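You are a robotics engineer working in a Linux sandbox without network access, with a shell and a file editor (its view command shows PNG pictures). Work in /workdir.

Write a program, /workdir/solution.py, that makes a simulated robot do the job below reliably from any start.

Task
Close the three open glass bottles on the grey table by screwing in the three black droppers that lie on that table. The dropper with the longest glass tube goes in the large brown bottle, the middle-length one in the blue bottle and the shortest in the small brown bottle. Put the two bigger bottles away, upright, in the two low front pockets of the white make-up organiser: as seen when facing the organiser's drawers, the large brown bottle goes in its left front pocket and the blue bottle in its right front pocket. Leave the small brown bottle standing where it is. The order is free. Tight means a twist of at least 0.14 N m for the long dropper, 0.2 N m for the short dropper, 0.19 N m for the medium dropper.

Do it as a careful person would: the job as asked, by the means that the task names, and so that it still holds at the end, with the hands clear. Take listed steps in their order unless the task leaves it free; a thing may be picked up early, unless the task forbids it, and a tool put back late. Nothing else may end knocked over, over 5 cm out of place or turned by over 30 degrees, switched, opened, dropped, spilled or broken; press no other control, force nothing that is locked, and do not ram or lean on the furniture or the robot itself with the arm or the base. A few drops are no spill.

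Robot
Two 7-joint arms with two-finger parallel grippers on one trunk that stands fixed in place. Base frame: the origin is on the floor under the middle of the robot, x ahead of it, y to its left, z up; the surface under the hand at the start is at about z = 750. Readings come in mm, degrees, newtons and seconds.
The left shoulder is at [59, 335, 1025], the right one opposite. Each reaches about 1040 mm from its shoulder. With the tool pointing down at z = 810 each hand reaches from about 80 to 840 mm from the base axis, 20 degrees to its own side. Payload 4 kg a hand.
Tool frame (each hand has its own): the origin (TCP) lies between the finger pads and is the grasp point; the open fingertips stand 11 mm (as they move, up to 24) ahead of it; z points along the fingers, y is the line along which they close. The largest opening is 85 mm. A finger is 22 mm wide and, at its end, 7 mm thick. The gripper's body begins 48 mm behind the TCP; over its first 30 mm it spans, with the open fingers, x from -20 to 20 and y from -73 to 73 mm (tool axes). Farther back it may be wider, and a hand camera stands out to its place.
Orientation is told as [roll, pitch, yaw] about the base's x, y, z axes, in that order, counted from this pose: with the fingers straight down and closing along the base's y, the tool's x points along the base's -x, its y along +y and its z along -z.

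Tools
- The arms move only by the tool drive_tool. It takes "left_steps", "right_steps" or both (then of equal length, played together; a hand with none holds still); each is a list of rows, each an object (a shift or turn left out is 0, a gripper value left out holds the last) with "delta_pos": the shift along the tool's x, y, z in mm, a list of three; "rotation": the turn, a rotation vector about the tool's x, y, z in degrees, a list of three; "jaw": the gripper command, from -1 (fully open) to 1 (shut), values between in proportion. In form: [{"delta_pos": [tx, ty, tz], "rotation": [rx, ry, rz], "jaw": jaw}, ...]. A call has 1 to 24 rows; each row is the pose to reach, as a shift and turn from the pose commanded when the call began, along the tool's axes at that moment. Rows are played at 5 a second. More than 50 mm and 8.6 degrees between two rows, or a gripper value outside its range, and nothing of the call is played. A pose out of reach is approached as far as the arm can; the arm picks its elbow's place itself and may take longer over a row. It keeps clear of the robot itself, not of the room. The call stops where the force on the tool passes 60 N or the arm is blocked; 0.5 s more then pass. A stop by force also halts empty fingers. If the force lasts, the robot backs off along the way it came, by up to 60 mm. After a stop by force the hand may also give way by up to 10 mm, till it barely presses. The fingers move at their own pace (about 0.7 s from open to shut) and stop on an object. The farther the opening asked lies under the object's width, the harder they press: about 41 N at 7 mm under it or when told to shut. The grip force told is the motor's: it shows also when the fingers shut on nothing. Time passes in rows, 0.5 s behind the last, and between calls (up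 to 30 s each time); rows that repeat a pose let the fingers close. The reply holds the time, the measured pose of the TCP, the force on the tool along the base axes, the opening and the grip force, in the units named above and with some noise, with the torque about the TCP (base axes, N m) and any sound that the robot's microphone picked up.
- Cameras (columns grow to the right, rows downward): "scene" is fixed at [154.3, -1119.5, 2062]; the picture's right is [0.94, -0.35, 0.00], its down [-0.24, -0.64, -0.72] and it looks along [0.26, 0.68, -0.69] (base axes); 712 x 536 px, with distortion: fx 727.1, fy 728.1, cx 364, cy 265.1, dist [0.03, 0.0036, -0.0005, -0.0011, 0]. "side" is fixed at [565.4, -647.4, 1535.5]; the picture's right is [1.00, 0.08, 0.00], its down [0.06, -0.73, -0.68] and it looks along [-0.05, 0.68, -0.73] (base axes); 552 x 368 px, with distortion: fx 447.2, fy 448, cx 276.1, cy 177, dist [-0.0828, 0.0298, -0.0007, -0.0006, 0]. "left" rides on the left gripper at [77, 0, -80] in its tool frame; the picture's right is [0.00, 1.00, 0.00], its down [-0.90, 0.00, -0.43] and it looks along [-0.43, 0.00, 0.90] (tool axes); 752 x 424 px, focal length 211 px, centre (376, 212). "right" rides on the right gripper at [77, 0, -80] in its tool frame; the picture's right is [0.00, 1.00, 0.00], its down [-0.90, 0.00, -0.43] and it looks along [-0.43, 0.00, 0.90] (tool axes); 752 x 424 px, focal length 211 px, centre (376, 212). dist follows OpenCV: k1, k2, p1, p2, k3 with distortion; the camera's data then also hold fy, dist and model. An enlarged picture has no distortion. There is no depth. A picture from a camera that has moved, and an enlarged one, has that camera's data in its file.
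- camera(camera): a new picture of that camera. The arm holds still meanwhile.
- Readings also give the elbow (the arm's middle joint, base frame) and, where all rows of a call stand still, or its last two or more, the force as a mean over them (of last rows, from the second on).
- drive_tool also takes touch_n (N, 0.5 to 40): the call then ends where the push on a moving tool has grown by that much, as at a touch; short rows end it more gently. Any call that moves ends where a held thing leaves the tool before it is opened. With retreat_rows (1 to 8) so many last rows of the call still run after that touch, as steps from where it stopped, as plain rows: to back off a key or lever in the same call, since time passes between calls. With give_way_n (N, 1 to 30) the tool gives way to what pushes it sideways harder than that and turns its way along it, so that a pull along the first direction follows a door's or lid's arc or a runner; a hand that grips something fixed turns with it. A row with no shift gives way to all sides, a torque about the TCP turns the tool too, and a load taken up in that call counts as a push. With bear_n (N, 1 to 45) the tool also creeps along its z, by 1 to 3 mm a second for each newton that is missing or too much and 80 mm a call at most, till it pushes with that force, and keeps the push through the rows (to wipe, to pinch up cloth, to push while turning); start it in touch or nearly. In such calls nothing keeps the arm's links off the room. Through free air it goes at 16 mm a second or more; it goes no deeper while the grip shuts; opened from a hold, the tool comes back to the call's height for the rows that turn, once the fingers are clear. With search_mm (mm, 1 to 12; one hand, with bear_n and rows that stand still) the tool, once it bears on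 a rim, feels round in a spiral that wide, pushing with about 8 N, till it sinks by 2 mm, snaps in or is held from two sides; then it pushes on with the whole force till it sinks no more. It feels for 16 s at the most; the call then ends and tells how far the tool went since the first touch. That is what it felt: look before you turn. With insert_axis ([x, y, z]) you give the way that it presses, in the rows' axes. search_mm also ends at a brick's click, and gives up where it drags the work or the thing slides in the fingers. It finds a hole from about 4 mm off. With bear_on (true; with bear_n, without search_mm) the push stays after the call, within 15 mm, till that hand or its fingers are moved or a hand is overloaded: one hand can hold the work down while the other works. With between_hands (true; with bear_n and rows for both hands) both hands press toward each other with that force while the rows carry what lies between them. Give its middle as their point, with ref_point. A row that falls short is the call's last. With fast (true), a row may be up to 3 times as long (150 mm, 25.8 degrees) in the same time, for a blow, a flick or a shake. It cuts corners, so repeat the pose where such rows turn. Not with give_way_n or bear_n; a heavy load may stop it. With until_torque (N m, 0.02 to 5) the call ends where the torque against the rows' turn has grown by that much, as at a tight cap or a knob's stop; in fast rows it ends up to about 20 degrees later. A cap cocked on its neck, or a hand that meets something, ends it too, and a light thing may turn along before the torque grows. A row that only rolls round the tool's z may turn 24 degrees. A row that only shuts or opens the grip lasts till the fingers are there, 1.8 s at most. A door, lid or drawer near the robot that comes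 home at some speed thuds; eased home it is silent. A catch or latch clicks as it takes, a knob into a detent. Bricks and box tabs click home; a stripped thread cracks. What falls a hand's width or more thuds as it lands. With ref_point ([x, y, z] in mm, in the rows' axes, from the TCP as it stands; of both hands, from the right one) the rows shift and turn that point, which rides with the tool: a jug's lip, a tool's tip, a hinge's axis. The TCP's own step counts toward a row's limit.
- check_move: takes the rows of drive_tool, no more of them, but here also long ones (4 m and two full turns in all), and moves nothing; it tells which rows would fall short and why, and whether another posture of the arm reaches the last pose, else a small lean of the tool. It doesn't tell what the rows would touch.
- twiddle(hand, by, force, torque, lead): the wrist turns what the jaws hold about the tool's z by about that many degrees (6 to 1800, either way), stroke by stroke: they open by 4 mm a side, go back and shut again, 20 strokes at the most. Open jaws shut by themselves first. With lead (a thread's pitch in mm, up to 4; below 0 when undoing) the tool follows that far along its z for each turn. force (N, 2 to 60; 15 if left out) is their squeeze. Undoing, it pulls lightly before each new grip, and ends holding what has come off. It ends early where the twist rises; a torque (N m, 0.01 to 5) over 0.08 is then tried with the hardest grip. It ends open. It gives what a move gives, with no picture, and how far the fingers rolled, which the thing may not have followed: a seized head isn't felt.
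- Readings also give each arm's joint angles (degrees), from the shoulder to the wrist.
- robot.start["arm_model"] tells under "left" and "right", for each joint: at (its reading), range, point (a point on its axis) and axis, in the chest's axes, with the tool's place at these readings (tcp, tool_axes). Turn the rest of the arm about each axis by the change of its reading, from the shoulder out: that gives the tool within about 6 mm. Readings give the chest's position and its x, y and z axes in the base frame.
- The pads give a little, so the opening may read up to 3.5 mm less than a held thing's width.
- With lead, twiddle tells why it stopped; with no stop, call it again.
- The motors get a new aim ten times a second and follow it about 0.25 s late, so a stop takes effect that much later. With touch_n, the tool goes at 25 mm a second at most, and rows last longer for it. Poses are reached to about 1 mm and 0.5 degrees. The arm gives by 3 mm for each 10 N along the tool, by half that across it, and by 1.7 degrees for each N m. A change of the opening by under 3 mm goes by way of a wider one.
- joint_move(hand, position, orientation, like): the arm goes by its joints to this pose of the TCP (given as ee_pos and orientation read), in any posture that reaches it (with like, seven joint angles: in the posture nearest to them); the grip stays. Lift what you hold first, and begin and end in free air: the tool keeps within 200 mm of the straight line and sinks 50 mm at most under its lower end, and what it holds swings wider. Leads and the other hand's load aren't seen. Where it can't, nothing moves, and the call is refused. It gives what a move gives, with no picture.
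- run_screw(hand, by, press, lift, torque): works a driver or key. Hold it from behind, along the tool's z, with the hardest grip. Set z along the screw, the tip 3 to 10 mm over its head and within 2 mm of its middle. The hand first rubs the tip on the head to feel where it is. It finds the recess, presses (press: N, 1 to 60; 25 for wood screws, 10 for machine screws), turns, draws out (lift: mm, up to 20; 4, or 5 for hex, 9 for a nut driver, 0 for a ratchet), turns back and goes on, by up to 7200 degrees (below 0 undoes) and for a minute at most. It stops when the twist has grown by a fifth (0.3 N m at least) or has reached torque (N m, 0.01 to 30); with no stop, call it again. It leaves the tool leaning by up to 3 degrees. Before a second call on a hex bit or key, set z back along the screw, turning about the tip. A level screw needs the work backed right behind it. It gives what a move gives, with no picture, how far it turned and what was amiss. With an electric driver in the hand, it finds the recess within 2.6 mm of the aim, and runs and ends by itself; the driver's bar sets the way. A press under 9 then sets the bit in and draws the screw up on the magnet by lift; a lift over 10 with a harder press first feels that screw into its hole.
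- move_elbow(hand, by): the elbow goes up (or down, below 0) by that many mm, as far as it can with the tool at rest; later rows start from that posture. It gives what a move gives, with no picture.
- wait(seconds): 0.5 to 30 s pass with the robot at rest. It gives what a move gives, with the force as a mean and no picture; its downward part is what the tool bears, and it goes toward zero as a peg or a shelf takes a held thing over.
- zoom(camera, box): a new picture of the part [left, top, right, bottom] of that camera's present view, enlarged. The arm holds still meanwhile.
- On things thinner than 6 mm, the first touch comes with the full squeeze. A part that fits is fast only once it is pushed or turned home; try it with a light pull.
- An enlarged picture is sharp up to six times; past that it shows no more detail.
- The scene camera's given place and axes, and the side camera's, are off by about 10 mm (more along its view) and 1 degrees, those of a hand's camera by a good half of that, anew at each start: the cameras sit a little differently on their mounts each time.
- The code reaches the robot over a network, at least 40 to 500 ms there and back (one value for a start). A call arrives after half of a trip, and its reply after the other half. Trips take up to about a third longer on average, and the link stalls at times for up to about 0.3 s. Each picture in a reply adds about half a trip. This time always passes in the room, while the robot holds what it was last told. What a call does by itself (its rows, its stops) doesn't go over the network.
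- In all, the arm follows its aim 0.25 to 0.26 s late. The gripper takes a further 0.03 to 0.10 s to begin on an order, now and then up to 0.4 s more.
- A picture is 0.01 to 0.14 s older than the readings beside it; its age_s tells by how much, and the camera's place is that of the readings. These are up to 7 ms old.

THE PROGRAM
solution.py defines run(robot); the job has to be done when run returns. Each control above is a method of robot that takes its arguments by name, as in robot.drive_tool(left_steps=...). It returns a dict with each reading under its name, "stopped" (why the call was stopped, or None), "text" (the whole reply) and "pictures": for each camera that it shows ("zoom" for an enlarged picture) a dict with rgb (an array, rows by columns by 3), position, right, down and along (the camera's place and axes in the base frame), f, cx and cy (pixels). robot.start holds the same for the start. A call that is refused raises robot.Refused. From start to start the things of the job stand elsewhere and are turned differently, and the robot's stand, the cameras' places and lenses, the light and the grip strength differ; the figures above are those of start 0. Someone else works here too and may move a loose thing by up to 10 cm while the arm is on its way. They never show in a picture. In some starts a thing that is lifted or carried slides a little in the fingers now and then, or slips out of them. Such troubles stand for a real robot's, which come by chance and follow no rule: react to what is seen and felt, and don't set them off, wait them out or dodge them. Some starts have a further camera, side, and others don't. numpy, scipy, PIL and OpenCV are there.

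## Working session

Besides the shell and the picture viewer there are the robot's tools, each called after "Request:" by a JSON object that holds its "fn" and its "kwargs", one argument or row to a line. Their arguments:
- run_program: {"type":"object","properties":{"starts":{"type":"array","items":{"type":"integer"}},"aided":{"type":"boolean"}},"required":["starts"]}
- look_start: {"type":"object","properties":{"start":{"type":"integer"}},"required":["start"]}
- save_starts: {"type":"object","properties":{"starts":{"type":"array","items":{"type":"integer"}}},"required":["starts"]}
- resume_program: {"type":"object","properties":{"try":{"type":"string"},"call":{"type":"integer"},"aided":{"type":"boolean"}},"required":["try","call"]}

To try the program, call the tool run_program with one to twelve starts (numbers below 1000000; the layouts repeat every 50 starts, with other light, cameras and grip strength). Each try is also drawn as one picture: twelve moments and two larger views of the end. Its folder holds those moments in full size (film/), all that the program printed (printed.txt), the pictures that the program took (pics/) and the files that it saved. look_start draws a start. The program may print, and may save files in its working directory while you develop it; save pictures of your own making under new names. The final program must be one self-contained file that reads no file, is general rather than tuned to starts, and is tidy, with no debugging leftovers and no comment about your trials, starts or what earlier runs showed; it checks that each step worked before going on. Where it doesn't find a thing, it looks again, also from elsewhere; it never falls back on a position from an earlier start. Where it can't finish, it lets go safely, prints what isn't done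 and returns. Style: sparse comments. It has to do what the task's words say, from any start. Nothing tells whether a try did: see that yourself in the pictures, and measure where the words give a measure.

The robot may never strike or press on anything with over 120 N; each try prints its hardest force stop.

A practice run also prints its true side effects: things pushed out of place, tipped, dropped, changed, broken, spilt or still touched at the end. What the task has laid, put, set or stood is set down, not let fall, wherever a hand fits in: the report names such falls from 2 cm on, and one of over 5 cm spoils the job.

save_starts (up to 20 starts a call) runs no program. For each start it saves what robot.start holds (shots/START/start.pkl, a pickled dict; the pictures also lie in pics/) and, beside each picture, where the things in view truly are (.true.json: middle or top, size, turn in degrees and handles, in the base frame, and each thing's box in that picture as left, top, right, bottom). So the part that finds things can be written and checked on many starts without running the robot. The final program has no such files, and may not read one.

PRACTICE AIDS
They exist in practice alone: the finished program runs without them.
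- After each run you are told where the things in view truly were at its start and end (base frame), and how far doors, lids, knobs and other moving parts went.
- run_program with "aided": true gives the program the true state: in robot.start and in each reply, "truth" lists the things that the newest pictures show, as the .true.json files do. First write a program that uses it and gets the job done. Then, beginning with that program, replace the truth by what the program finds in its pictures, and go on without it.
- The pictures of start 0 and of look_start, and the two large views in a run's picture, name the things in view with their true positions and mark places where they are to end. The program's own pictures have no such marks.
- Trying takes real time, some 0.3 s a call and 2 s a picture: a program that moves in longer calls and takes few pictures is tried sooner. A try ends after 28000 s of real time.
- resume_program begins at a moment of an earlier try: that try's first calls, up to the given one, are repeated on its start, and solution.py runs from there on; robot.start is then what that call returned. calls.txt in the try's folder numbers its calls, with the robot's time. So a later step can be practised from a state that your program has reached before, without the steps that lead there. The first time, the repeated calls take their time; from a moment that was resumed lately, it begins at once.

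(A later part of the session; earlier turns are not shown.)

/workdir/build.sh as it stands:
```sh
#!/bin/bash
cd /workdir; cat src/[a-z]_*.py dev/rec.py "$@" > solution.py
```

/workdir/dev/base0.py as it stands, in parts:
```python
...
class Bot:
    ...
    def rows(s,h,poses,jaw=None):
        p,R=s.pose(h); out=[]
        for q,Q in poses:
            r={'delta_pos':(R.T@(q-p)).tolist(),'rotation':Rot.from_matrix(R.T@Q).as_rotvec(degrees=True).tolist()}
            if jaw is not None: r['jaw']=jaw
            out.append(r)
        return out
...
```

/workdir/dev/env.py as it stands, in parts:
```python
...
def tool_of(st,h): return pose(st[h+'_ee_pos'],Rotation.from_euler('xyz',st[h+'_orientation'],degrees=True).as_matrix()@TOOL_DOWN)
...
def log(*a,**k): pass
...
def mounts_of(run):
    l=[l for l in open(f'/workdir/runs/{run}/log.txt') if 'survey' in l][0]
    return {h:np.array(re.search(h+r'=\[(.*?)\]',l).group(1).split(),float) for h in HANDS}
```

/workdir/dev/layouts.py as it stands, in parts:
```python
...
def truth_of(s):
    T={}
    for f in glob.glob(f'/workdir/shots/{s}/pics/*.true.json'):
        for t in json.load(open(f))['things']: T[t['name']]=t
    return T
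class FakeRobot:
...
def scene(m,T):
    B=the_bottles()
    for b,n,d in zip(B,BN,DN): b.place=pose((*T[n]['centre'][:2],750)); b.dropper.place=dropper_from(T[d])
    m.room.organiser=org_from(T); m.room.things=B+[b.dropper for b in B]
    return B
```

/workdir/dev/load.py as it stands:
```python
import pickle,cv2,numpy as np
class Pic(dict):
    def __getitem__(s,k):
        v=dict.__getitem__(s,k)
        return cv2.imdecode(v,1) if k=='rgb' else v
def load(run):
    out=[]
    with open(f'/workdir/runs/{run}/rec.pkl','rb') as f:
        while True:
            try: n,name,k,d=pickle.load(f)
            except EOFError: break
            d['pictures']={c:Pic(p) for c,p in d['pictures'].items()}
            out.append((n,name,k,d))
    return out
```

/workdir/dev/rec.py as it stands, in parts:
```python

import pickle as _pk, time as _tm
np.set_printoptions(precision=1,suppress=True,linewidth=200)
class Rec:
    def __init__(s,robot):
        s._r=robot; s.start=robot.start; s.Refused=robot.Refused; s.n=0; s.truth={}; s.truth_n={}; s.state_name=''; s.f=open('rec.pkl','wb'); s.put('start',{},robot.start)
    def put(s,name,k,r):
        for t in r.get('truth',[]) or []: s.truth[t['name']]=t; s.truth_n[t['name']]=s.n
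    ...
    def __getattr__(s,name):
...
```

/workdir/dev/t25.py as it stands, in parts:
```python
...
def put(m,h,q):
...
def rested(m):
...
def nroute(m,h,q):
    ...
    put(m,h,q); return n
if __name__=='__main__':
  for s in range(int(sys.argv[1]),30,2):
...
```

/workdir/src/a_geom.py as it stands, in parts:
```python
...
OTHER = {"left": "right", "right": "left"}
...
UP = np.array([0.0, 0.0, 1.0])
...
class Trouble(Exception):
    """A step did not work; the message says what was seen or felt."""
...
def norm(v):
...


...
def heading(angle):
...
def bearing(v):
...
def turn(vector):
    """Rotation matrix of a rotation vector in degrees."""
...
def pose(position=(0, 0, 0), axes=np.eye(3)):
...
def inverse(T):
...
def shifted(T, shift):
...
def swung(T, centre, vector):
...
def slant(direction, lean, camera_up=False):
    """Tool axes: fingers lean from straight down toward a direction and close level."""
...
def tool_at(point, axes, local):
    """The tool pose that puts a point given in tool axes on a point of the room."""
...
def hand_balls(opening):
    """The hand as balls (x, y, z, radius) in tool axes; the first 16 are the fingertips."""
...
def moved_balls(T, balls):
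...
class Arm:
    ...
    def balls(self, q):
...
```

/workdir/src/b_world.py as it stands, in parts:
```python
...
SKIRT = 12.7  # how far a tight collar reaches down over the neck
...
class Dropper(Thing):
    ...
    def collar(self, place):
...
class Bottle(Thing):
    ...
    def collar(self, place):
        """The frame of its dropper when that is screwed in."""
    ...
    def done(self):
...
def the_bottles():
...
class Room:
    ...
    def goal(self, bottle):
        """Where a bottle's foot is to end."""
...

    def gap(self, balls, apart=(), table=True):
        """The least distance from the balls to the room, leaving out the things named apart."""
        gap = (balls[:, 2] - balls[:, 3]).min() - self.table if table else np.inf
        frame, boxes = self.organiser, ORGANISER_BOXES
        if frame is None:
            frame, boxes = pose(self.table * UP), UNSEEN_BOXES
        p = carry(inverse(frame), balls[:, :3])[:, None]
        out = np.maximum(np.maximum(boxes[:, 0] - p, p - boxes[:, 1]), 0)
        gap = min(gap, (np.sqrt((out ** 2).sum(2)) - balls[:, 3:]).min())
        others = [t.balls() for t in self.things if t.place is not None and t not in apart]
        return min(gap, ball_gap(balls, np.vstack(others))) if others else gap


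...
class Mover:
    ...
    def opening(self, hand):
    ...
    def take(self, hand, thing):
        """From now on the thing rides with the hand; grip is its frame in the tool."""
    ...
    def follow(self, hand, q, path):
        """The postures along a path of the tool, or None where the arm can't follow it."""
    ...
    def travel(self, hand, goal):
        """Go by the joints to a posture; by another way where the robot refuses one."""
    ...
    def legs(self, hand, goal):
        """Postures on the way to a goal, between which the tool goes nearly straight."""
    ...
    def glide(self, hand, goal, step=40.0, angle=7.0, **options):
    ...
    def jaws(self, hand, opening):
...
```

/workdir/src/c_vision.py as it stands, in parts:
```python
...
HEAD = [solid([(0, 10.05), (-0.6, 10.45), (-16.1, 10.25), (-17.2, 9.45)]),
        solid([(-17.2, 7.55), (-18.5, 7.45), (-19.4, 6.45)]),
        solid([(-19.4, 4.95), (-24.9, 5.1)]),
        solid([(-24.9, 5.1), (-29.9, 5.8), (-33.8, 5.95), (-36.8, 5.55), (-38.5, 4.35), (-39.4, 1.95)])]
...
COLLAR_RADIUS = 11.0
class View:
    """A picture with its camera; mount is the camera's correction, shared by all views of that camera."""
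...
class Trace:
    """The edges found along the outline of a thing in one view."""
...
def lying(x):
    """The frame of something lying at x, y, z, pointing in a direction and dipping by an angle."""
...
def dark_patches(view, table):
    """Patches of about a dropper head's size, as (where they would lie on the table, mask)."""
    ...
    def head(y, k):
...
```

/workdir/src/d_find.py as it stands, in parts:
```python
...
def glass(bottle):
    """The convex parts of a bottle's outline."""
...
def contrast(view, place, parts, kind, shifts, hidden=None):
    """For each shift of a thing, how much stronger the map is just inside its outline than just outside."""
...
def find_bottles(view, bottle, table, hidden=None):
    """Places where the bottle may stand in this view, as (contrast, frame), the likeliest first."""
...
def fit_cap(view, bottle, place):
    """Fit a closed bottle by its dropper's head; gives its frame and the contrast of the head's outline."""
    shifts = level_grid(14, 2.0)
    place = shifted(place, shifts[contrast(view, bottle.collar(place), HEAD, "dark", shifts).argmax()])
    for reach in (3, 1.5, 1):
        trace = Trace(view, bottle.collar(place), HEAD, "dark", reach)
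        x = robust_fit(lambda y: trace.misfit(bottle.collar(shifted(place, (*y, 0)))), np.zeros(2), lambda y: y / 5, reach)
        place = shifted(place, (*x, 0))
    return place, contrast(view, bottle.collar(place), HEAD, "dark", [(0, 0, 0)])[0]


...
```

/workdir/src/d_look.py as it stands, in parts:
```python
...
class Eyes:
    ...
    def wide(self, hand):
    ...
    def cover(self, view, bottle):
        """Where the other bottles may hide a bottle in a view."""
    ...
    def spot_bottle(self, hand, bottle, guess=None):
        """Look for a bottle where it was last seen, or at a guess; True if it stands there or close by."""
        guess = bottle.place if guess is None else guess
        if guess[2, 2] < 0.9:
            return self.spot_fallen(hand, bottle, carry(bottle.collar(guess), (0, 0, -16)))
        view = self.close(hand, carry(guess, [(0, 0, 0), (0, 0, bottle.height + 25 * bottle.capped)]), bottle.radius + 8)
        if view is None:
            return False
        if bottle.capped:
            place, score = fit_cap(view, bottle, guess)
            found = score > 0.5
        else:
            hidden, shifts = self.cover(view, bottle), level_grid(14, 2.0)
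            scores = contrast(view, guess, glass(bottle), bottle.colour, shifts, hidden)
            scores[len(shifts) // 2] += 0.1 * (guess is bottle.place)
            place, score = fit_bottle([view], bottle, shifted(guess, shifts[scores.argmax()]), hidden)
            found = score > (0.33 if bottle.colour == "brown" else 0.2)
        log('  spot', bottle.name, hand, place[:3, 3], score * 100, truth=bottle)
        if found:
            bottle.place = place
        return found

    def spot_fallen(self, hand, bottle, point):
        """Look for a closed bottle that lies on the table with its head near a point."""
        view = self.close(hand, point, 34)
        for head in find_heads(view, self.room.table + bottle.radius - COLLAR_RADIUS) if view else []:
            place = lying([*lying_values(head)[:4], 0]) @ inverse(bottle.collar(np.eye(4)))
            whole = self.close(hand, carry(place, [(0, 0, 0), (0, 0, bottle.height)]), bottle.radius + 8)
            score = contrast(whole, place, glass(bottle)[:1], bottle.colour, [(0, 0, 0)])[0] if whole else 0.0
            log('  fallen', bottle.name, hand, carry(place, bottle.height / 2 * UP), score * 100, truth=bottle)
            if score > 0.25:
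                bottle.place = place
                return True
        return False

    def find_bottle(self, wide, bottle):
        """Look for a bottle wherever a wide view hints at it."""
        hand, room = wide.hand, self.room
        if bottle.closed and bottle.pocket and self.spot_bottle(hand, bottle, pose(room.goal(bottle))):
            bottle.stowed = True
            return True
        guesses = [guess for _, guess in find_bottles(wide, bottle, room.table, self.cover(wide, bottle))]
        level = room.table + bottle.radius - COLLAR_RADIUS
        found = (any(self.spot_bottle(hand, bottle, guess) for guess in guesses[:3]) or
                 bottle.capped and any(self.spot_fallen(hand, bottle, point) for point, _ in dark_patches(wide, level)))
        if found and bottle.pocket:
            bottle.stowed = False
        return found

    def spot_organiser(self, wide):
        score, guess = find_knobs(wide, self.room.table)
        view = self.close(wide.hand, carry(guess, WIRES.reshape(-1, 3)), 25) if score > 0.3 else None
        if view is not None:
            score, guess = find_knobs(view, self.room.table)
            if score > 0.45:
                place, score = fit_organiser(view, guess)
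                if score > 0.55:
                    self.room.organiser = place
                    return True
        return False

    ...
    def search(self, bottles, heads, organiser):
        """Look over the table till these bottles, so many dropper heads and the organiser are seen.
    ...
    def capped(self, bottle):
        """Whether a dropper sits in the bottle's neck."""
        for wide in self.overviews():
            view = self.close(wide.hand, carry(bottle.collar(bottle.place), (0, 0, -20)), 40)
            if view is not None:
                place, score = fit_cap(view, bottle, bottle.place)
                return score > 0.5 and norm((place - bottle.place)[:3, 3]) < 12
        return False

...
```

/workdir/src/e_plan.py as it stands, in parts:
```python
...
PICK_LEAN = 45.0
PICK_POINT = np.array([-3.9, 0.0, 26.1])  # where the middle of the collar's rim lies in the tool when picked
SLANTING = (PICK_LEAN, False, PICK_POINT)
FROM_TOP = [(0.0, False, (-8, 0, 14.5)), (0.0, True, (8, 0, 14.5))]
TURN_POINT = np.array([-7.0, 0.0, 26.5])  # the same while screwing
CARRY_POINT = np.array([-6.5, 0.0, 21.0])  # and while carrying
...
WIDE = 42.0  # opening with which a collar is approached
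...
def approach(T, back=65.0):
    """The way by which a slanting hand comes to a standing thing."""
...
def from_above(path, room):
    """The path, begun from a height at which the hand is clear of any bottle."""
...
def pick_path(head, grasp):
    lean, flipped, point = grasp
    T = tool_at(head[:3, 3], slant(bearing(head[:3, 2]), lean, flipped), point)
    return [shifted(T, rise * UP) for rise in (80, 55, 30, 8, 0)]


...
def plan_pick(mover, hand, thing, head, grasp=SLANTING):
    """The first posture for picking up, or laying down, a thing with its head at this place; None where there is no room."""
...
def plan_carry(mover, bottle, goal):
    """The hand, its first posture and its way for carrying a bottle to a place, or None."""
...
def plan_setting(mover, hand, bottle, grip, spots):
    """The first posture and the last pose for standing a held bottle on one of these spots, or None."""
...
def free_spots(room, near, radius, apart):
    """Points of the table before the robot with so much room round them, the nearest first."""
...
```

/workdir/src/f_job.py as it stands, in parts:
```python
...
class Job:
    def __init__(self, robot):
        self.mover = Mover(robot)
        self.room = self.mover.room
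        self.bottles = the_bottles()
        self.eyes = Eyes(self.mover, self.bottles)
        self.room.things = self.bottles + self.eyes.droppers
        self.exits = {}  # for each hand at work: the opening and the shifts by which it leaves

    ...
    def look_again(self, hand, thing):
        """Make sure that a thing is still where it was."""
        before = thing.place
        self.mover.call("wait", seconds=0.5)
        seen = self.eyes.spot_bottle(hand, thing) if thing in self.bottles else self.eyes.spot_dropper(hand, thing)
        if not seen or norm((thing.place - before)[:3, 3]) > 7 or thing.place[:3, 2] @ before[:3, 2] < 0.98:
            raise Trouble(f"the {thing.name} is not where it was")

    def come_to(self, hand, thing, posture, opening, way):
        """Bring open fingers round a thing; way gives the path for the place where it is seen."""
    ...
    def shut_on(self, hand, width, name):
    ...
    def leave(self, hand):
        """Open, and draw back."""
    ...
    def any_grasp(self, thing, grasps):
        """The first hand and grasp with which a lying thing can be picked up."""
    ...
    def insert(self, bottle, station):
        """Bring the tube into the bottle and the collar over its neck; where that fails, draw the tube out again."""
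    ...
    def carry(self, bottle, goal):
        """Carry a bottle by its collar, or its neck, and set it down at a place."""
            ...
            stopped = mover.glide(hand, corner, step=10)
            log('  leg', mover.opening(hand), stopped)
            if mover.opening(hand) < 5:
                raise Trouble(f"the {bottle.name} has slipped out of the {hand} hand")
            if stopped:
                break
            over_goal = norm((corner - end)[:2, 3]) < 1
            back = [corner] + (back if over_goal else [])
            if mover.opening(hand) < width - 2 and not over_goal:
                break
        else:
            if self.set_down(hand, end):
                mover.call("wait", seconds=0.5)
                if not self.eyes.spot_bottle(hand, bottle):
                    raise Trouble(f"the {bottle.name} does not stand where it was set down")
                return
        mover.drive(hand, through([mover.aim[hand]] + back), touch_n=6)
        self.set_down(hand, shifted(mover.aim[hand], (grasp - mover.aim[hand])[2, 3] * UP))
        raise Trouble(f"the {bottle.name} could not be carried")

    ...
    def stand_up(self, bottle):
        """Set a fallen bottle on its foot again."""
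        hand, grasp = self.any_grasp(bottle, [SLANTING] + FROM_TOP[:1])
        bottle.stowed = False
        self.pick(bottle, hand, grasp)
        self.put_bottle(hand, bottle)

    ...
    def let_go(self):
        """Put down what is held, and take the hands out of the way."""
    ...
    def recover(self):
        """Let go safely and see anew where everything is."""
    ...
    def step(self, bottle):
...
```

View /workdir/v/a.png

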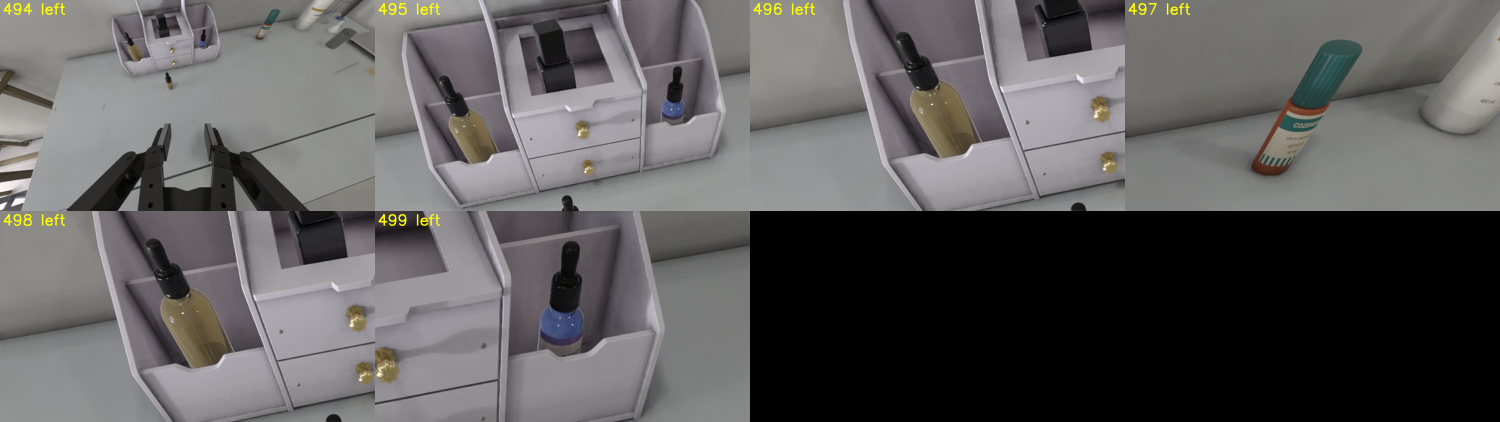

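```bash
cd /workdir; grep -h " down " runs/023*/log.txt | awk '{printf "%s/%s ", $4,$6}'; echo; cat > dev/t26.py <<'E'
exec(open('/workdir/dev/env.py').read())
B={b.name.split()[0]:b for b in the_bottles()}; rows=[]
for f in sorted(glob.glob('runs/023*/log.txt'))+['runs/022_start6/log.txt']:
    run=f.split('/')[1]; M=mounts_of(run); closed=set(); cur=None; want={}
    for l in open(f):
        if ' step ' in l: cur=l.split()[3]
        if ' twist ' in l: closed.add(cur)
        m=re.search(r'spot (\w+).*?\[(.*?)\] (\S+) \|T(\d+) \[(.*?)\]',l)
        if m and m[1] in closed: want[int(l.split()[0])]=(m[1],np.array(m[2].split(),float),float(m[3]),np.array(m[5].split(','),float))
    st={}
    for n,name,k,d in load(run):
        st.update(d)
        if n in want and name=='zoom' and len([r for r in rows if r[0]==run])<40:
            nm,p,sc,t=want[n]; h=k['camera']; o=OTHER[h]; b=B[nm]
            v=View(d['pictures']['zoom'],M[h],h,tool_of(st,h),st[h+'_width'],moved_balls(tool_of(st,o),hand_balls(20)))
            tr=Trace(v,b.collar(pose(p)),HEAD,'dark',1); body=contrast(v,pose(p),glass(b)[:1],b.colour,[(0,0,0)])[0]
            rows.append((run,n,nm,norm((p-t)[:2])<3.5,sc,tr.match*100,tr.seen*100,body*100))
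for ok in (True,False):
    A=np.array([r[4:] for r in rows if r[3]==ok]); print(ok,len(A)); print(np.percentile(A,[0,2,10,50,90,98,100],axis=0).T.round())
for r in rows:
    if (r[3] and r[5]<60) or (not r[3] and r[5]>40): print(r[:4],np.round(r[4:]))
E
python dev/t26.py
```

```text
0.7/21.3 27.0/11.6 0.1/20.7 17.5/20.8 0.7/21.3 0.3/21.2 -0.4/21.0 0.7/21.2 0.2/20.5 0.3/21.3 0.7/21.2 -0.1/21.1 21.1/20.1 0.3/21.0 0.2/21.3 -0.0/20.8 -0.0/20.8 25.5/11.7 0.0/20.9 0.1/21.0 -0.2/21.3 0.4/21.2 
True 114
[[ 28.  48.  54.  66.  82.  90.  92.]
 [ 34.  45.  74.  89.  94.  96. 100.]
 [ 30.  96. 100. 100. 100. 100. 100.]
 [ 12.  17.  25.  37.  45.  57.  77.]]
False 105
[[  0.   0.   7.  13.  44.  54.  56.]
 [  0.   0.   7.  18.  57.  72.  73.]
 [  0.  16.  29. 100. 100. 100. 100.]
 [-22. -17. -16.   2.  33.  41.  43.]]
('023_start13', 697, 'small', True) [ 89.  48. 100.  38.]
('023_start16', 498, 'large', False) [ 54.  63. 100.  41.]
('023_start16', 531, 'large', False) [ 56.  62. 100.  40.]
('023_start16', 533, 'small', True) [ 88.  44. 100.  39.]
('023_start16', 543, 'large', False) [ 52.  62. 100.  41.]
('023_start16', 545, 'small', True) [ 87.  44. 100.  39.]
('023_start16', 555, 'large', False) [ 52.  65. 100.  41.]
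('023_start16', 567, 'large', False) [ 52.  65. 100.  41.]
('023_start16', 569, 'small', True) [ 82.  34. 100.  36.]
('023_start16', 579, 'large', False) [ 55.  61. 100.  40.]
('023_start20', 530, 'blue', True) [ 61.  58. 100.  16.]
('023_start21', 608, 'small', False) [40. 57. 42. 32.]
('023_start23', 567, 'small', False) [41. 46. 39. 20.]
('023_start23', 568, 'small', False) [42. 52. 38. 20.]
('023_start23', 569, 'small', False) [41. 56. 38. 21.]
('022_start6', 274, 'large', False) [14. 72. 27. -3.]
('022_start6', 334, 'large', False) [14. 73. 24.  3.]
('022_start6', 392, 'large', False) [14. 73. 27.  0.]
('022_start6', 451, 'large', False) [13. 44. 44. -8.]
('022_start6', 510, 'large', False) [14. 72. 27. -1.]
```

```bash
cd /workdir; python - <<'E'
import sys,glob; sys.path.insert(0,'dev')
from load import *
for f in sorted(glob.glob('runs/023*/log.txt')):
    run=f.split('/')[1]; L={n:d for n,_,_,d in load(run)}; legs=[]
    for l in open(f):
        w=l.split()
        if w[2:3]==['leg']: legs.append(int(w[0]))
        if w[2:3]==['down']:
            h=max(('left','right'),key=lambda h:L[legs[0]][h+'_gripper_force'] if 5<L[legs[0]][h+'_width']<25 else -1)
            print(run,[L[n][h+'_width'] for n in [legs[0]-1]+legs],L[legs[0]][h+'_gripper_force'],w[3]); legs=[]
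E
```

```text
023_start13 [21.3, 21.3, 21.3, 21.3, 21.3] 39.2 0.7
023_start13 [21.2, 21.6, 11.6] 0.4 27.0
023_start13 [20.7, 20.7, 20.7, 20.7, 20.7] 38.6 0.1
023_start15 [21.8, 22.1, 20.8, 20.8, 20.8] 0.1 17.5
023_start15 [21.3, 21.3, 21.3, 21.3, 21.3] 30.7 0.7
023_start16 [21.2, 21.2, 21.2, 21.2, 21.2] 41.0 0.3
023_start16 [21.0, 21.0, 21.0, 21.0, 21.0] 40.6 -0.4
023_start18 [21.2, 21.2, 21.2, 21.2, 21.2] 34.0 0.7
023_start18 [20.5, 20.5, 20.5, 20.5, 20.5] 33.8 0.2
023_start19 [21.3, 21.3, 21.3, 21.3, 21.3] 41.7 0.3
023_start19 [21.2, 21.2, 21.2, 21.2, 21.2] 41.7 0.7
023_start20 [21.1, 21.1, 21.1, 21.1, 21.1] 36.7 -0.1
023_start20 [20.7, 20.1, 20.1, 20.1, 20.1] 4.1 21.1
023_start21 [21.0, 21.0, 21.0, 21.0, 21.0] 32.8 0.3
023_start21 [21.3, 21.3, 21.3, 21.3, 21.3] 32.9 0.2
023_start22 [20.8, 20.8, 20.8, 20.8, 20.8] 25.7 -0.0
023_start22 [20.8, 20.8, 20.8, 20.8, 20.8] 25.6 -0.0
023_start23 [21.2, 21.2, 11.7] 35.6 25.5
023_start23 [20.9, 20.9, 20.9, 20.9, 20.9] 36.2 0.0
023_start23 [21.0, 21.0, 21.0, 21.0, 21.0] 35.9 0.1
023_start6 [21.3, 21.3, 21.3, 21.3, 21.3] 28.7 -0.2
023_start6 [21.2, 21.2, 21.2, 21.2, 21.2] 29.1 0.4
```

```bash
cd /workdir; python - <<'E'
from dev.sub import sub
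sub('src/f_job.py',
("            if mover.opening(hand) < width - 2 and not over_goal:\n","            slid = abs(mover.opening(hand) - width) > 0.25 or mover.state[hand + \"_gripper_force\"] < 12\n            if slid and not over_goal:\n"),
('''        raise Trouble(f"the {bottle.name} could not be carried")''','''        raise Trouble(f"the {bottle.name} slid or met something, and was set down on the way")'''))
sub('src/d_find.py',
('''    return place, contrast(view, bottle.collar(place), HEAD, "dark", [(0, 0, 0)])[0]''','''    return place, contrast(view, bottle.collar(place), HEAD, "dark", [(0, 0, 0)])[0] * min(1.0, trace.seen / 0.8)'''))
s=open('/workdir/src/d_look.py').read()
i=s.index('    def find_bottle('); j=s.index('    def spot_organiser')
s=s[:i]+'''    def find_bottle(self, wide, bottle):
        """Look for a bottle in its pocket, where it was, and wherever a wide view hints at it."""
        hand, room = wide.hand, self.room
        if bottle.closed and bottle.pocket:
            bottle.stowed = self.spot_bottle(hand, bottle, pose(room.goal(bottle)))
            if bottle.stowed:
                return True
        guesses = [guess for _, guess in find_bottles(wide, bottle, room.table, self.cover(wide, bottle))]
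        guesses = ([] if bottle.place is None else [bottle.place]) + guesses
        if any(self.spot_bottle(hand, bottle, guess) for guess in [g for g in guesses if room.before(g[:3, 3])][:4]):
            return True
        patches = dark_patches(wide, room.table + bottle.radius - COLLAR_RADIUS) if bottle.capped else []
        return any(self.spot_fallen(hand, bottle, point) for point, _ in patches if room.before(point))

'''+s[j:]
open('/workdir/src/d_look.py','w').write(s)
sub('src/d_look.py',("found = score > 0.5\n","found = score > 0.42\n"),("return score > 0.5 and norm","return score > 0.42 and norm"))
sub('src/b_world.py',('''    def gap(self, balls, apart=(), table=True):''','''    def before(self, point):
        """Whether a point lies on the robot's side of the organiser, or beside it."""
        x, y, _ = (-1, 0, 0) if self.organiser is None else carry(inverse(self.organiser), point)
        return x < 0 or abs(y) > 200

    def gap(self, balls, apart=(), table=True):'''))
E
cat > dev/x_fall.py <<'E'
def topple(i,direction,at=None):
    J=JOB; m=J.mover; b=J.bottles[i]; J.let_go()
    spot=carry(J.room.organiser,at)
    hand,posture,grasp,corners,end=plan_carry(m,b,spot); planned=b.place
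    J.come_to(hand,b,posture,WIDE,lambda place: approach(shifted(grasp,(place-planned)[:3,3]))); J.shut_on(hand,22,'x'); g=m.aim[hand]; m.take(hand,b)
    for c in corners: m.glide(hand,c,step=15)
    T=swung(shifted(end,8*UP),spot,28*heading(direction+90)); m.glide(hand,shifted(end,12*UP)); m.glide(hand,shifted(T,2*UP),step=8,angle=3)
    m.jaws(hand,85); m.held[hand]=None; J.exits.pop(hand,None); m.glide(hand,shifted(m.aim[hand],100*UP)); J.recover()
E
grep -n "step" runs/023_start19/log.txt
```

```text
9:86 163s step large brown bottle
20:199 360s step large brown bottle
29:228 419s step blue bottle
40:340 602s step blue bottle
49:367 669s step small brown bottle
```

```bash
cd /workdir; cat > dev/t27.py <<'E'
src=open('/workdir/dev/t25.py').read(); exec(src[:src.index("if __name__")])
s=int(sys.argv[1]); T=truth_of(s)
for i in (0,1):
  for base in ((-48,137),(-100,110)):
    o=f'{s} b{i} {base}'
    for d in range(0,360,30):
        J=Job(FakeRobot(s)); m=J.mover; B=scene(m,T); J.bottles=B; rested(m); b=B[i]
        for k in range(i+1): B[k].capped=True; B[k].dropper.place=None
        if i: B[0].place=pose(m.room.goal(B[0]))
        foot=carry(m.room.organiser,(base[0],base[1]*b.pocket,b.radius))-heading(d)*b.radius
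        b.place=lying([*(foot-heading(d)*(b.height-SKIRT)),d,0])@inverse(b.collar(np.eye(4)))
        if m.room.gap(b.balls(),[b],table=False)<-1: o+='   .  '; continue
        try: h,g=J.any_grasp(b,FALLEN)
        except NoWay: o+='  NO  '; continue
        P=pick_path(b.collar(b.place),g); q=m.follow(h,plan_pick(m,h,b,b.collar(b.place),g),from_above(P,m.room)+P[::-1])[-1]; put(m,h,q); m.state[h+'_width']=21
        m.held[h]=b; m.grip[h]=inverse(P[-1])@b.place; b.place=None
        p=plan_setting(m,h,b,m.grip[h],free_spots(m.room,(640,100*b.pocket,750),65,[])[:90:3])
        o+=f' {h[0]}{FALLEN.index(g):2d}'+('-' if p is None else str(nroute(m,h,p[0])))+' '
    print(o,flush=True)
E
python - <<'E'
from dev.sub import sub
sub('src/e_plan.py',
('''SLANTING = (PICK_LEAN, False, PICK_POINT)
FROM_TOP = [(0.0, False, (-8, 0, 14.5)), (0.0, True, (8, 0, 14.5))]
''','''# Grasps of a lying collar, as (lean, turned about, roll round the collar, the rim's place in the tool).
SLANTING = (PICK_LEAN, False, 0, tuple(PICK_POINT))
FROM_TOP = [(0.0, False, 0, (-8, 0, 14.5)), (0.0, True, 0, (8, 0, 14.5))]
FALLEN = [(lean, False, roll, point) for roll in (0, 20, -20)
          for lean, point in ((45.0, (-5, 0, 23)), (20.0, (-8, 0, 18)), (0.0, (-10, 0, 15)))]
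'''),
('''    lean, flipped, point = grasp
    T = tool_at(head[:3, 3], slant(bearing(head[:3, 2]), lean, flipped), point)
    return [shifted(T, rise * UP) for rise in (80, 55, 30, 8, 0)]''','''    lean, flipped, roll, point = grasp
    rolled = turn(roll * head[:3, 2])
    T = tool_at(head[:3, 3], rolled @ slant(bearing(head[:3, 2]), lean, flipped), point)
    return [shifted(T, rolled @ (rise * UP)) for rise in (80, 55, 30, 8, 0)]'''))
sub('src/f_job.py',("self.any_grasp(bottle, [SLANTING] + FROM_TOP[:1])","self.any_grasp(bottle, FALLEN)"))
E
export OMP_NUM_THREADS=1; (python dev/t27.py 13 > /tmp/o0.txt 2>&1 & python dev/t27.py 22 > /tmp/o1.txt 2>&1; wait); cat /tmp/o0.txt /tmp/o1.txt
```

```text
13 b0 (-48, 137) r 02  r 01    .    NO     .     .     .     .     .    NO   l 02  l 03 
13 b0 (-100, 110) r 32  r 01   NO     .     .     .     .     .    NO   l 21  l 02    .  
13 b1 (-48, 137) r 02  r 02  r 02  r 21    .     .     .     .     .   r 52  r 03  r 02 
13 b1 (-100, 110) r 03  r 02  r 02  r 13  r 82    .     .     .   r 52  r 13  r 03  r 02 
22 b0 (-48, 137) l 02  l 03    .    NO     .     .     .     .     .    NO   l 01  l 01 
22 b0 (-100, 110) l 02  l 03  l 02    .     .     .     .     .    NO   l 23  l 01  l 01 
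22 b1 (-48, 137) r 03  r 01  r 01  r 82    .     .     .     .     .   l 53  l 01  r 03 
22 b1 (-100, 110) r 02  r 01  r 02  r 11  r 83    .     .     .   l 53  l 31  l 01  l 01 
```

```bash
cd /workdir; cat > dev/x_fall.py <<'E'
def lay(i,at,direction):
    J=JOB; m=J.mover; b=J.bottles[i]; J.let_go()
    hand,posture,grasp,corners,end=plan_carry(m,b,J.room.goal(b)); planned=b.place
    J.come_to(hand,b,posture,WIDE,lambda place: approach(shifted(grasp,(place-planned)[:3,3]))); J.shut_on(hand,22,'x'); m.take(hand,b); del J.exits[hand]
    m.glide(hand,shifted(m.aim[hand],50*UP),step=10)
    head=lying([*carry(J.room.organiser,(*at,b.radius)),direction,0]); g=(45.,False,0,CARRY_POINT)
    m.travel(hand,plan_pick(m,hand,b,head,g)); P=pick_path(head,g); m.glide(hand,P[0],step=20); m.glide(hand,P[-1],step=4,touch_n=3)
    log('laid',m.opening(hand),truth=b); J.exits[hand]=(WIDE,[100*UP]); J.leave(hand); J.recover(); log('seen',b.place,truth=b)
def until(i):
    J=JOB; b=J.bottles[i]
    for _ in range(5):
        if b.done(): break
        try: log('step',b.name,save=True); J.step(b)
        except Trouble as t: log('TROUBLE',str(t)); J.recover()
RESUME=('023_start19',199,"lay(0,(-170,190),-35); until(0)")
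E
./build.sh dev/x_j.py dev/x_fall.py
```

```text
(no output)
```

Request:
{"fn": "resume_program", "kwargs": {
  "try": "023_start19",
  "call": 199,
  "aided": true
}}

```text
start 19: the program ran to its end; ended at 575 s after 116 calls; force stops 0; side effects: none; picture: runs/024_start19/film.png
truly, at the start (base frame, mm): large dropper bottle middle [731.0, 185.0, 805.0], turned 177.0 degrees; lavender bottle middle [680.0, -53.0, 789.0], turned -90.0 degrees; slim dropper bottle middle [742.0, 127.0, 779.0], turned 135.0 degrees; medium dropper middle [529.0, -180.0, 760.0], turned -90.0 degrees; long dropper middle [546.0, 160.0, 758.0], turned -90.0 degrees; short dropper middle [584.0, 15.0, 761.0], turned 165.0 degrees; perfume cap middle [864.0, 82.0, 909.0], turned -82.0 degrees; perfume bottle middle [864.0, 82.0, 861.0], turned -82.0 degrees; organiser lid middle [893.0, 66.0, 870.0], turned to -0.0 degrees (shut 0.0, open 67.0); organiser top drawer middle [896.0, 66.0, 830.0], slid to 0.0 (shut 0.0, open 140.0)
truly, at the end (base frame, mm): large dropper bottle middle [862.0, 203.0, 812.0], turned 155.0 degrees; lavender bottle middle [680.0, -53.0, 789.0], turned -90.0 degrees; slim dropper bottle middle [742.0, 127.0, 779.0], turned 135.0 degrees; organiser left front pocket top [859.0, 200.0, 757.0], turned -90.0 degrees; organiser right front pocket top [859.0, -69.0, 757.0], turned -90.0 degrees; long dropper middle [862.0, 203.0, 830.0], turned 58.0 degrees; perfume cap middle [864.0, 82.0, 909.0], turned -82.0 degrees; perfume bottle middle [864.0, 82.0, 861.0], turned -82.0 degrees; organiser lid middle [893.0, 66.0, 870.0], turned to -0.0 degrees (shut 0.0, open 67.0); organiser top drawer middle [896.0, 66.0,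 830.0], slid to 0.0 (shut 0.0, open 140.0); swivel mirror middle [946.0, 66.0, 988.0], turned to 124.1 degrees (shut 0.0, open 180.0); make-up organiser middle [905.0, 65.0, 879.0], turned -90.0 degrees; organiser bottom drawer middle [896.0, 66.0, 773.0], slid to 0.0 (shut 0.0, open 140.0); short dropper middle [584.0, 15.0, 761.0], turned 165.0 degrees; medium dropper middle [529.0, -180.0, 760.0], turned -90.0 degrees
truly, parts that move: organiser lid turns from 0 (shut) to 67 (open) degrees: -0 at the start, -0 to -0 on the way, -0 at the end; organiser top drawer slides from 0 (shut) to 140 (open) mm: 0 at the start, 0 to 0 on the way, 0 at the end; swivel mirror turns from 0 (shut) to 180 (open) degrees: 124.1 at the start, 124.1 to 124.1 on the way, 124.1 at the end; organiser bottom drawer slides from 0 (shut) to 140 (open) mm: 0 at the start, 0 to 0 on the way, 0 at the end
307 575s END [(True, True), (False, False), (False, True)]
```

```bash
cd /workdir; d=$(ls -d runs/* | tail -1); echo $d; cut -c1-170 $d/log.txt | tail -40
```

```text
runs/024_start19
209 388s   spot large brown bottle left [730.5 184.6 749.7] 68.1 |T209 [731.0, 185.0, 805.0] y177.0 t0
212 390s   spot large brown bottle left [730.6 184.8 749.7] 70.1 |T212 [731.0, 185.0, 805.0] y177.0 t0
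218 400s refused left [ -19.4   33.6  -40.7  102.  -107.5  -14.8  124.5] [-28.7  36.9 -27.2 114.9 -97.2  14.9 -40.9]
219 404s refused left [ -19.4   33.5  -31.2  106.5 -123.6   -2.2   84.8] [-28.7  36.9 -27.2 114.9 -97.2  14.9 -40.9]
220 406s refused left [ -44.    32.7  -63.8  105.1 -127.4  -20.5   93.5] [-16.5  17.5 -28.3 116.9 -92.4  19.  -24.3]
221 408s refused left [ -31.1   25.5  -45.9  109.6 -131.8   -3.9   67.3] [-16.5  17.5 -28.3 116.9 -92.4  19.  -24.3]
222 411s refused left [ -57.8   27.5  -80.2  105.7 -135.2  -21.9   74.4] [-25.6  24.2 -47.2 113.8 -85.6   4.7 -18.4]
223 413s refused left [ -43.5   23.2  -62.1  108.6 -135.1   -8.9   57.6] [-25.6  24.2 -47.2 113.8 -85.6   4.7 -18.4]
229 431s laid 21.0 |T229 [678.0, 233.0, 771.0] y56.0 t90
239 462s   spot large brown bottle left [875.5 202.7 756.7] 8.3 |T239 [678.0, 233.0, 771.0] y57.0 t90
240 462s   spot large brown bottle left [ 893.5 -409.1  749.7] 9.6 |T240 [678.0, 233.0, 771.0] y57.0 t90
241 462s   spot large brown bottle left [758.7 505.7 749.7] 0.3 |T241 [678.0, 233.0, 771.0] y57.0 t90
245 462s   fallen large brown bottle left [567.8 -25.4 770.7] 0.0 |T245 [678.0, 233.0, 771.0] y57.0 t90
247 462s   fallen large brown bottle left [679.5 234.7 770.7] 70.9 |T247 [678.0, 233.0, 771.0] y57.0 t90
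248 462s   spot blue bottle left [680.3 -52.7 749.7] 53.9 |T248 [680.0, -53.0, 789.0] y-90.0 t0
249 462s   spot small brown bottle left [743.5 127.8 749.7] 74.3 |T249 [742.0, 127.0, 779.0] y135.0 t0
259 462s seen [[  0.   -0.6  -0.8 724.9]
 [  0.   -0.8   0.6 202.7]
 [ -1.    0.    0.  770.7]
 [  0.    0.    0.    1. ]] |T259 [678.0, 233.0, 771.0] y57.0 t90
259 462s step large brown bottle
266 498s   fallen large brown bottle left [677.7 234.1 770.7] 49.6 |T266 [678.0, 233.0, 771.0] y57.0 t90
270 500s   fallen large brown bottle left [677.9 234.  770.7] 41.9 |T270 [678.0, 233.0, 771.0] y57.0 t90
275 508s dropper [642.7 258.4 770.7 -34.8  -0. ] |T275 [678.0, 233.0, 771.0] y57.0 t90
278 512s refused left [ -23.6   40.   -19.9  116.3 -111.6   19.8  -25.9] [ 14.   23.3   8.2 112.2 -81.6  25.8 103.9]
279 516s refused left [ -10.2   34.1   -9.7  115.  -101.9   22.    20.1] [ 14.   23.3   8.2 112.2 -81.6  25.8 103.9]
283 528s down 1.5 True 21.3
285 531s step large brown bottle
291 546s   spot large brown bottle left [646.7 109.7 749.7] 70.0 |T291 [647.0, 109.0, 805.0] y155.0 t0
294 549s   spot large brown bottle left [646.9 109.6 749.7] 74.1 |T294 [647.0, 109.0, 805.0] y155.0 t0
298 554s   leg 20.6 None
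299 558s   leg 20.6 None
300 561s   leg 20.6 None
301 564s   leg 20.6 None
303 571s down -0.8 True 20.6
307 575s   spot large brown bottle left [861.8 203.  757.5] 57.9 |T307 [862.0, 203.0, 812.0] y155.0 t0
307 575s END [(True, True), (False, False), (False, True)]
```

```bash
cd /workdir; sed -i '$d' dev/x_fall.py; echo "RESUME=('023_start19',340,\"lay(1,(-85,-200),70); FALLEN[:]=FALLEN[5:]; until(1)\")" >> dev/x_fall.py; ./build.sh dev/x_j.py dev/x_fall.py
```

```text
(no output)
```

Request:
{"fn": "resume_program", "kwargs": {
  "try": "023_start19",
  "call": 340,
  "aided": true
}}

```text
start 19: the program ran to its end; ended at 1023 s after 190 calls; force stops 0; side effects: lavender bottle tipped; picture: runs/025_start19/film.png
truly, at the start (base frame, mm): large dropper bottle middle [731.0, 185.0, 805.0], turned 177.0 degrees; lavender bottle middle [680.0, -53.0, 789.0], turned -90.0 degrees; slim dropper bottle middle [742.0, 127.0, 779.0], turned 135.0 degrees; medium dropper middle [529.0, -180.0, 760.0], turned -90.0 degrees; long dropper middle [546.0, 160.0, 758.0], turned -90.0 degrees; short dropper middle [584.0, 15.0, 761.0], turned 165.0 degrees; perfume cap middle [864.0, 82.0, 909.0], turned -82.0 degrees; perfume bottle middle [864.0, 82.0, 861.0], turned -82.0 degrees; organiser lid middle [893.0, 66.0, 870.0], turned to -0.0 degrees (shut 0.0, open 67.0); organiser top drawer middle [896.0, 66.0, 830.0], slid to 0.0 (shut 0.0, open 140.0)
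truly, at the end (base frame, mm): large dropper bottle middle [858.0, 205.0, 812.0], turned 177.0 degrees; lavender bottle middle [740.0, -109.0, 766.0], turned 161.0 degrees; slim dropper bottle middle [742.0, 127.0, 779.0], turned 135.0 degrees; organiser left front pocket top [859.0, 200.0, 757.0], turned -90.0 degrees; organiser right front pocket top [859.0, -69.0, 757.0], turned -90.0 degrees; short dropper middle [584.0, 15.0, 761.0], turned 165.0 degrees; medium dropper middle [734.0, -126.0, 766.0], turned 161.0 degrees; perfume cap middle [864.0, 82.0, 909.0], turned -82.0 degrees; perfume bottle middle [864.0, 82.0, 861.0], turned -82.0 degrees; long dropper middle [858.0, 205.0, 830.0], turned 80.0 degrees; organiser lid middle [893.0, 66.0, 870.0], turned to -0.0 degrees (shut 0.0, open 67.0); organiser top drawer middle [896.0, 66.0, 830.0], slid to 0.0 (shut 0.0, open 140.0)
truly, parts that move: organiser lid turns from 0 (shut) to 67 (open) degrees: -0 at the start, -0 to -0 on the way, -0 at the end; organiser top drawer slides from 0 (shut) to 140 (open) mm: 0 at the start, 0 to 0 on the way, 0 at the end; organiser bottom drawer slides from 0 (shut) to 140 (open) mm: 0 at the start, 0 to 0 on the way, 0 at the end; swivel mirror turns from 0 (shut) to 180 (open) degrees: 124.1 at the start, 124.1 to 124.1 on the way, 124.1 at the end; oil pump slides from 0 (shut) to 15 (open) mm: -0 at the start, -0 to -0 on the way, -0 at the end
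395 733s TROUBLE the blue bottle is not where it was
423 796s TROUBLE the blue bottle is not where it was
454 862s TROUBLE the blue bottle is not where it was
481 925s TROUBLE the blue bottle is not where it was
509 988s TROUBLE the blue bottle is not where it was
530 1018s END [(True, np.True_), (True, np.False_), (False, True)]
```

```bash
cd /workdir; d=$(ls -d runs/* | tail -1); echo $d; cut -c1-170 $d/log.txt | tail -40
```

```text
runs/025_start19
 [  0.    0.    0.    1. ]] |T388 [740.0, -109.0, 766.0] y161.0 t90
388 699s step blue bottle
395 733s   fallen blue bottle right [ 740.1 -109.4  765.9] 22.3 |T395 [740.0, -109.0, 766.0] y161.0 t90
395 733s TROUBLE the blue bottle is not where it was
402 760s   spot large brown bottle left [861.2 205.9 756.7] 62.5 |T402 [858.0, 205.0, 812.0] y177.0 t0
403 760s   spot blue bottle left [863.6 -83.1 756.7] 1.0 |T403 [740.0, -109.0, 766.0] y161.0 t90
405 760s   fallen blue bottle left [ 739.9 -108.8  765.9] 56.4 |T405 [740.0, -109.0, 766.0] y161.0 t90
406 760s   spot small brown bottle left [743.4 127.8 749.7] 75.7 |T406 [742.0, 127.0, 779.0] y135.0 t0
412 760s step blue bottle
419 793s   fallen blue bottle right [ 739.9 -109.3  765.9] 25.2 |T419 [740.0, -109.0, 766.0] y161.0 t90
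423 796s   fallen blue bottle right [ 739.8 -109.5  765.9] 21.6 |T423 [740.0, -109.0, 766.0] y161.0 t90
423 796s TROUBLE the blue bottle is not where it was
432 826s   spot large brown bottle left [861.7 205.7 756.7] 62.6 |T432 [858.0, 205.0, 812.0] y177.0 t0
433 826s   spot blue bottle left [846.1 -78.4 756.7] 1.0 |T433 [740.0, -109.0, 766.0] y161.0 t90
435 826s   fallen blue bottle left [ 740.2 -109.3  765.9] 56.2 |T435 [740.0, -109.0, 766.0] y161.0 t90
436 826s   spot small brown bottle left [743.6 127.6 749.7] 75.1 |T436 [742.0, 127.0, 779.0] y135.0 t0
443 826s step blue bottle
450 859s   fallen blue bottle right [ 739.9 -109.5  765.9] 26.0 |T450 [740.0, -109.0, 766.0] y161.0 t90
454 862s   fallen blue bottle right [ 739.8 -109.6  765.9] 21.4 |T454 [740.0, -109.0, 766.0] y161.0 t90
454 862s TROUBLE the blue bottle is not where it was
463 891s   spot large brown bottle left [861.3 205.8 756.7] 61.4 |T463 [858.0, 205.0, 812.0] y177.0 t0
464 891s   spot blue bottle left [862.8 -86.8 756.7] 0.6 |T464 [740.0, -109.0, 766.0] y161.0 t90
466 891s   fallen blue bottle left [ 739.7 -108.9  765.9] 55.7 |T466 [740.0, -109.0, 766.0] y161.0 t90
467 891s   spot small brown bottle left [743.3 127.7 749.7] 75.2 |T467 [742.0, 127.0, 779.0] y135.0 t0
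474 891s step blue bottle
481 925s   fallen blue bottle right [ 740.2 -109.2  765.9] 24.8 |T481 [740.0, -109.0, 766.0] y161.0 t90
481 925s TROUBLE the blue bottle is not where it was
488 952s   spot large brown bottle left [861.8 206.  756.7] 62.3 |T488 [858.0, 205.0, 812.0] y177.0 t0
489 952s   spot blue bottle left [848.7 -78.4 756.7] 0.6 |T489 [740.0, -109.0, 766.0] y161.0 t90
491 952s   fallen blue bottle left [ 740.  -109.   765.9] 55.8 |T491 [740.0, -109.0, 766.0] y161.0 t90
492 952s   spot small brown bottle left [743.6 127.8 749.7] 75.9 |T492 [742.0, 127.0, 779.0] y135.0 t0
498 952s step blue bottle
505 985s   fallen blue bottle right [ 740.1 -109.3  765.9] 25.4 |T505 [740.0, -109.0, 766.0] y161.0 t90
509 988s   fallen blue bottle right [ 740.  -109.7  765.9] 21.8 |T509 [740.0, -109.0, 766.0] y161.0 t90
509 988s TROUBLE the blue bottle is not where it was
518 1018s   spot large brown bottle left [861.5 206.1 756.7] 62.9 |T518 [858.0, 205.0, 812.0] y177.0 t0
519 1018s   spot blue bottle left [863.4 -88.3 756.7] -0.3 |T519 [740.0, -109.0, 766.0] y161.0 t90
521 1018s   fallen blue bottle left [ 739.9 -108.6  765.9] 56.1 |T521 [740.0, -109.0, 766.0] y161.0 t90
522 1018s   spot small brown bottle left [743.4 128.  749.7] 75.5 |T522 [742.0, 127.0, 779.0] y135.0 t0
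530 1018s END [(True, np.True_), (True, np.False_), (False, True)]
```

```bash
cd /workdir; python - <<'E'
from dev.sub import sub
sub('src/f_job.py',
('''        if not seen or norm((thing.place - before)[:3, 3]) > 7 or thing.place[:3, 2] @ before[:3, 2] < 0.98:
            raise Trouble(f"the {thing.name} is not where it was")
''','''        if not seen or norm(thing.collar(thing.place)[:3, 3] - thing.collar(before)[:3, 3]) > 7 \\
                or thing.place[:3, 2] @ before[:3, 2] < 0.98:
            if not any(norm((before - place)[:3, 3]) < 4 for place in self.doubted):
                self.doubted.append(before)
                raise Trouble(f"the {thing.name} is not where it was")
            thing.place = before  # it has since been found there again from elsewhere
'''),
('''        self.exits = {}''','''        self.doubted = []  # places where a thing was missed
        self.exits = {}'''))
sub('src/d_look.py',("            if score > 0.25:\n","            if score > 0.12:\n"))
E
./build.sh dev/x_j.py dev/x_fall.py
```

```text
(no output)
```

Request:
{"fn": "resume_program", "kwargs": {
  "try": "023_start19",
  "call": 340,
  "aided": true
}}

```text
start 19: the program ran to its end; ended at 826 s after 107 calls; force stops 0; side effects: none; picture: runs/026_start19/film.png
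truly, at the start (base frame, mm): large dropper bottle middle [731.0, 185.0, 805.0], turned 177.0 degrees; lavender bottle middle [680.0, -53.0, 789.0], turned -90.0 degrees; slim dropper bottle middle [742.0, 127.0, 779.0], turned 135.0 degrees; medium dropper middle [529.0, -180.0, 760.0], turned -90.0 degrees; long dropper middle [546.0, 160.0, 758.0], turned -90.0 degrees; short dropper middle [584.0, 15.0, 761.0], turned 165.0 degrees; perfume cap middle [864.0, 82.0, 909.0], turned -82.0 degrees; perfume bottle middle [864.0, 82.0, 861.0], turned -82.0 degrees; organiser lid middle [893.0, 66.0, 870.0], turned to -0.0 degrees (shut 0.0, open 67.0); organiser top drawer middle [896.0, 66.0, 830.0], slid to 0.0 (shut 0.0, open 140.0)
truly, at the end (base frame, mm): large dropper bottle middle [858.0, 205.0, 812.0], turned 177.0 degrees; lavender bottle middle [860.0, -70.0, 796.0], turned -89.0 degrees; slim dropper bottle middle [742.0, 127.0, 779.0], turned 135.0 degrees; organiser left front pocket top [859.0, 200.0, 757.0], turned -90.0 degrees; medium dropper middle [860.0, -70.0, 814.0], turned -15.0 degrees; perfume cap middle [864.0, 82.0, 909.0], turned -82.0 degrees; organiser lid middle [893.0, 66.0, 870.0], turned to -0.0 degrees (shut 0.0, open 67.0); perfume bottle middle [864.0, 82.0, 861.0], turned -82.0 degrees; organiser top drawer middle [896.0, 66.0, 830.0], slid to 0.0 (shut 0.0, open 140.0); make-up organiser middle [905.0, 65.0, 879.0], turned -90.0 degrees; organiser bottom drawer middle [896.0, 66.0, 773.0], slid to 0.0 (shut 0.0, open 140.0); swivel mirror middle [946.0, 66.0, 988.0], turned to 124.2 degrees (shut 0.0, open 180.0); short dropper middle [584.0, 15.0, 761.0], turned 165.0 degrees; long dropper middle [858.0, 205.0, 830.0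], turned 80.0 degrees; deodorant cap middle [900.0, -403.0, 843.0], turned -90.0 degrees; roll-on deodorant middle [900.0, -403.0, 800.0], turned -90.0 degrees
truly, parts that move: organiser lid turns from 0 (shut) to 67 (open) degrees: -0 at the start, -0 to -0 on the way, -0 at the end; organiser top drawer slides from 0 (shut) to 140 (open) mm: 0 at the start, 0 to 0 on the way, 0 at the end; organiser bottom drawer slides from 0 (shut) to 140 (open) mm: 0 at the start, 0 to 0 on the way, 0 at the end; swivel mirror turns from 0 (shut) to 180 (open) degrees: 124.1 at the start, 124.1 to 124.2 on the way, 124.2 at the end
444 826s END [(True, np.True_), (True, True), (False, True)]
```

```bash
cd /workdir; d=$(ls -d runs/* | tail -1); echo $d; grep -v "spot" $d/log.txt | cut -c1-150 | tail -30
```

```text
runs/026_start19
366 662s laid 20.7 |T366 [738.0, -108.0, 767.0] y160.0 t90
381 698s   fallen blue bottle left [ 740.2 -108.1  765.9] 56.4 |T381 [740.0, -108.0, 766.0] y160.0 t90
389 698s seen [[  0.    0.9  -0.3 754. ]
 [  0.   -0.3  -0.9 -71.1]
 [ -1.    0.    0.  765.9]
 [  0.    0.    0.    1. ]] |T389 [740.0, -108.0, 766.0] y160.0 t90
389 698s step blue bottle
396 731s   fallen blue bottle right [ 740.1 -108.2  765.9] 25.9 |T396 [740.0, -108.0, 766.0] y160.0 t90
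400 734s   fallen blue bottle right [ 740.1 -108.3  765.9] 21.4 |T400 [740.0, -108.0, 766.0] y160.0 t90
408 744s dropper [ 731.  -133.5  765.9   70.2   -0. ] |T408 [740.0, -108.0, 766.0] y160.0 t90
411 748s refused right [-11.4  52.1 -18.4  91.5 -73.6  24.  -32.2] [-24.4  37.8 -51.5 112.5 -87.8  -7.8 121.3]
412 751s refused right [-19.4  49.  -36.3  99.1 -72.6   8.3  18.2] [-24.4  37.8 -51.5 112.5 -87.8  -7.8 121.3]
413 754s refused right [-22.4  44.  -44.9 105.9 -53.1  -0.8  43.2] [-24.4  37.8 -51.5 112.5 -87.8  -7.8 121.3]
418 768s down 0.9 True 21.1
420 770s step blue bottle
435 805s   leg 21.0 None
436 809s   leg 21.0 None
437 811s   leg 21.0 None
438 814s   leg 21.0 None
440 822s down 0.6 True 21.0
444 826s END [(True, np.True_), (True, True), (False, True)]
```

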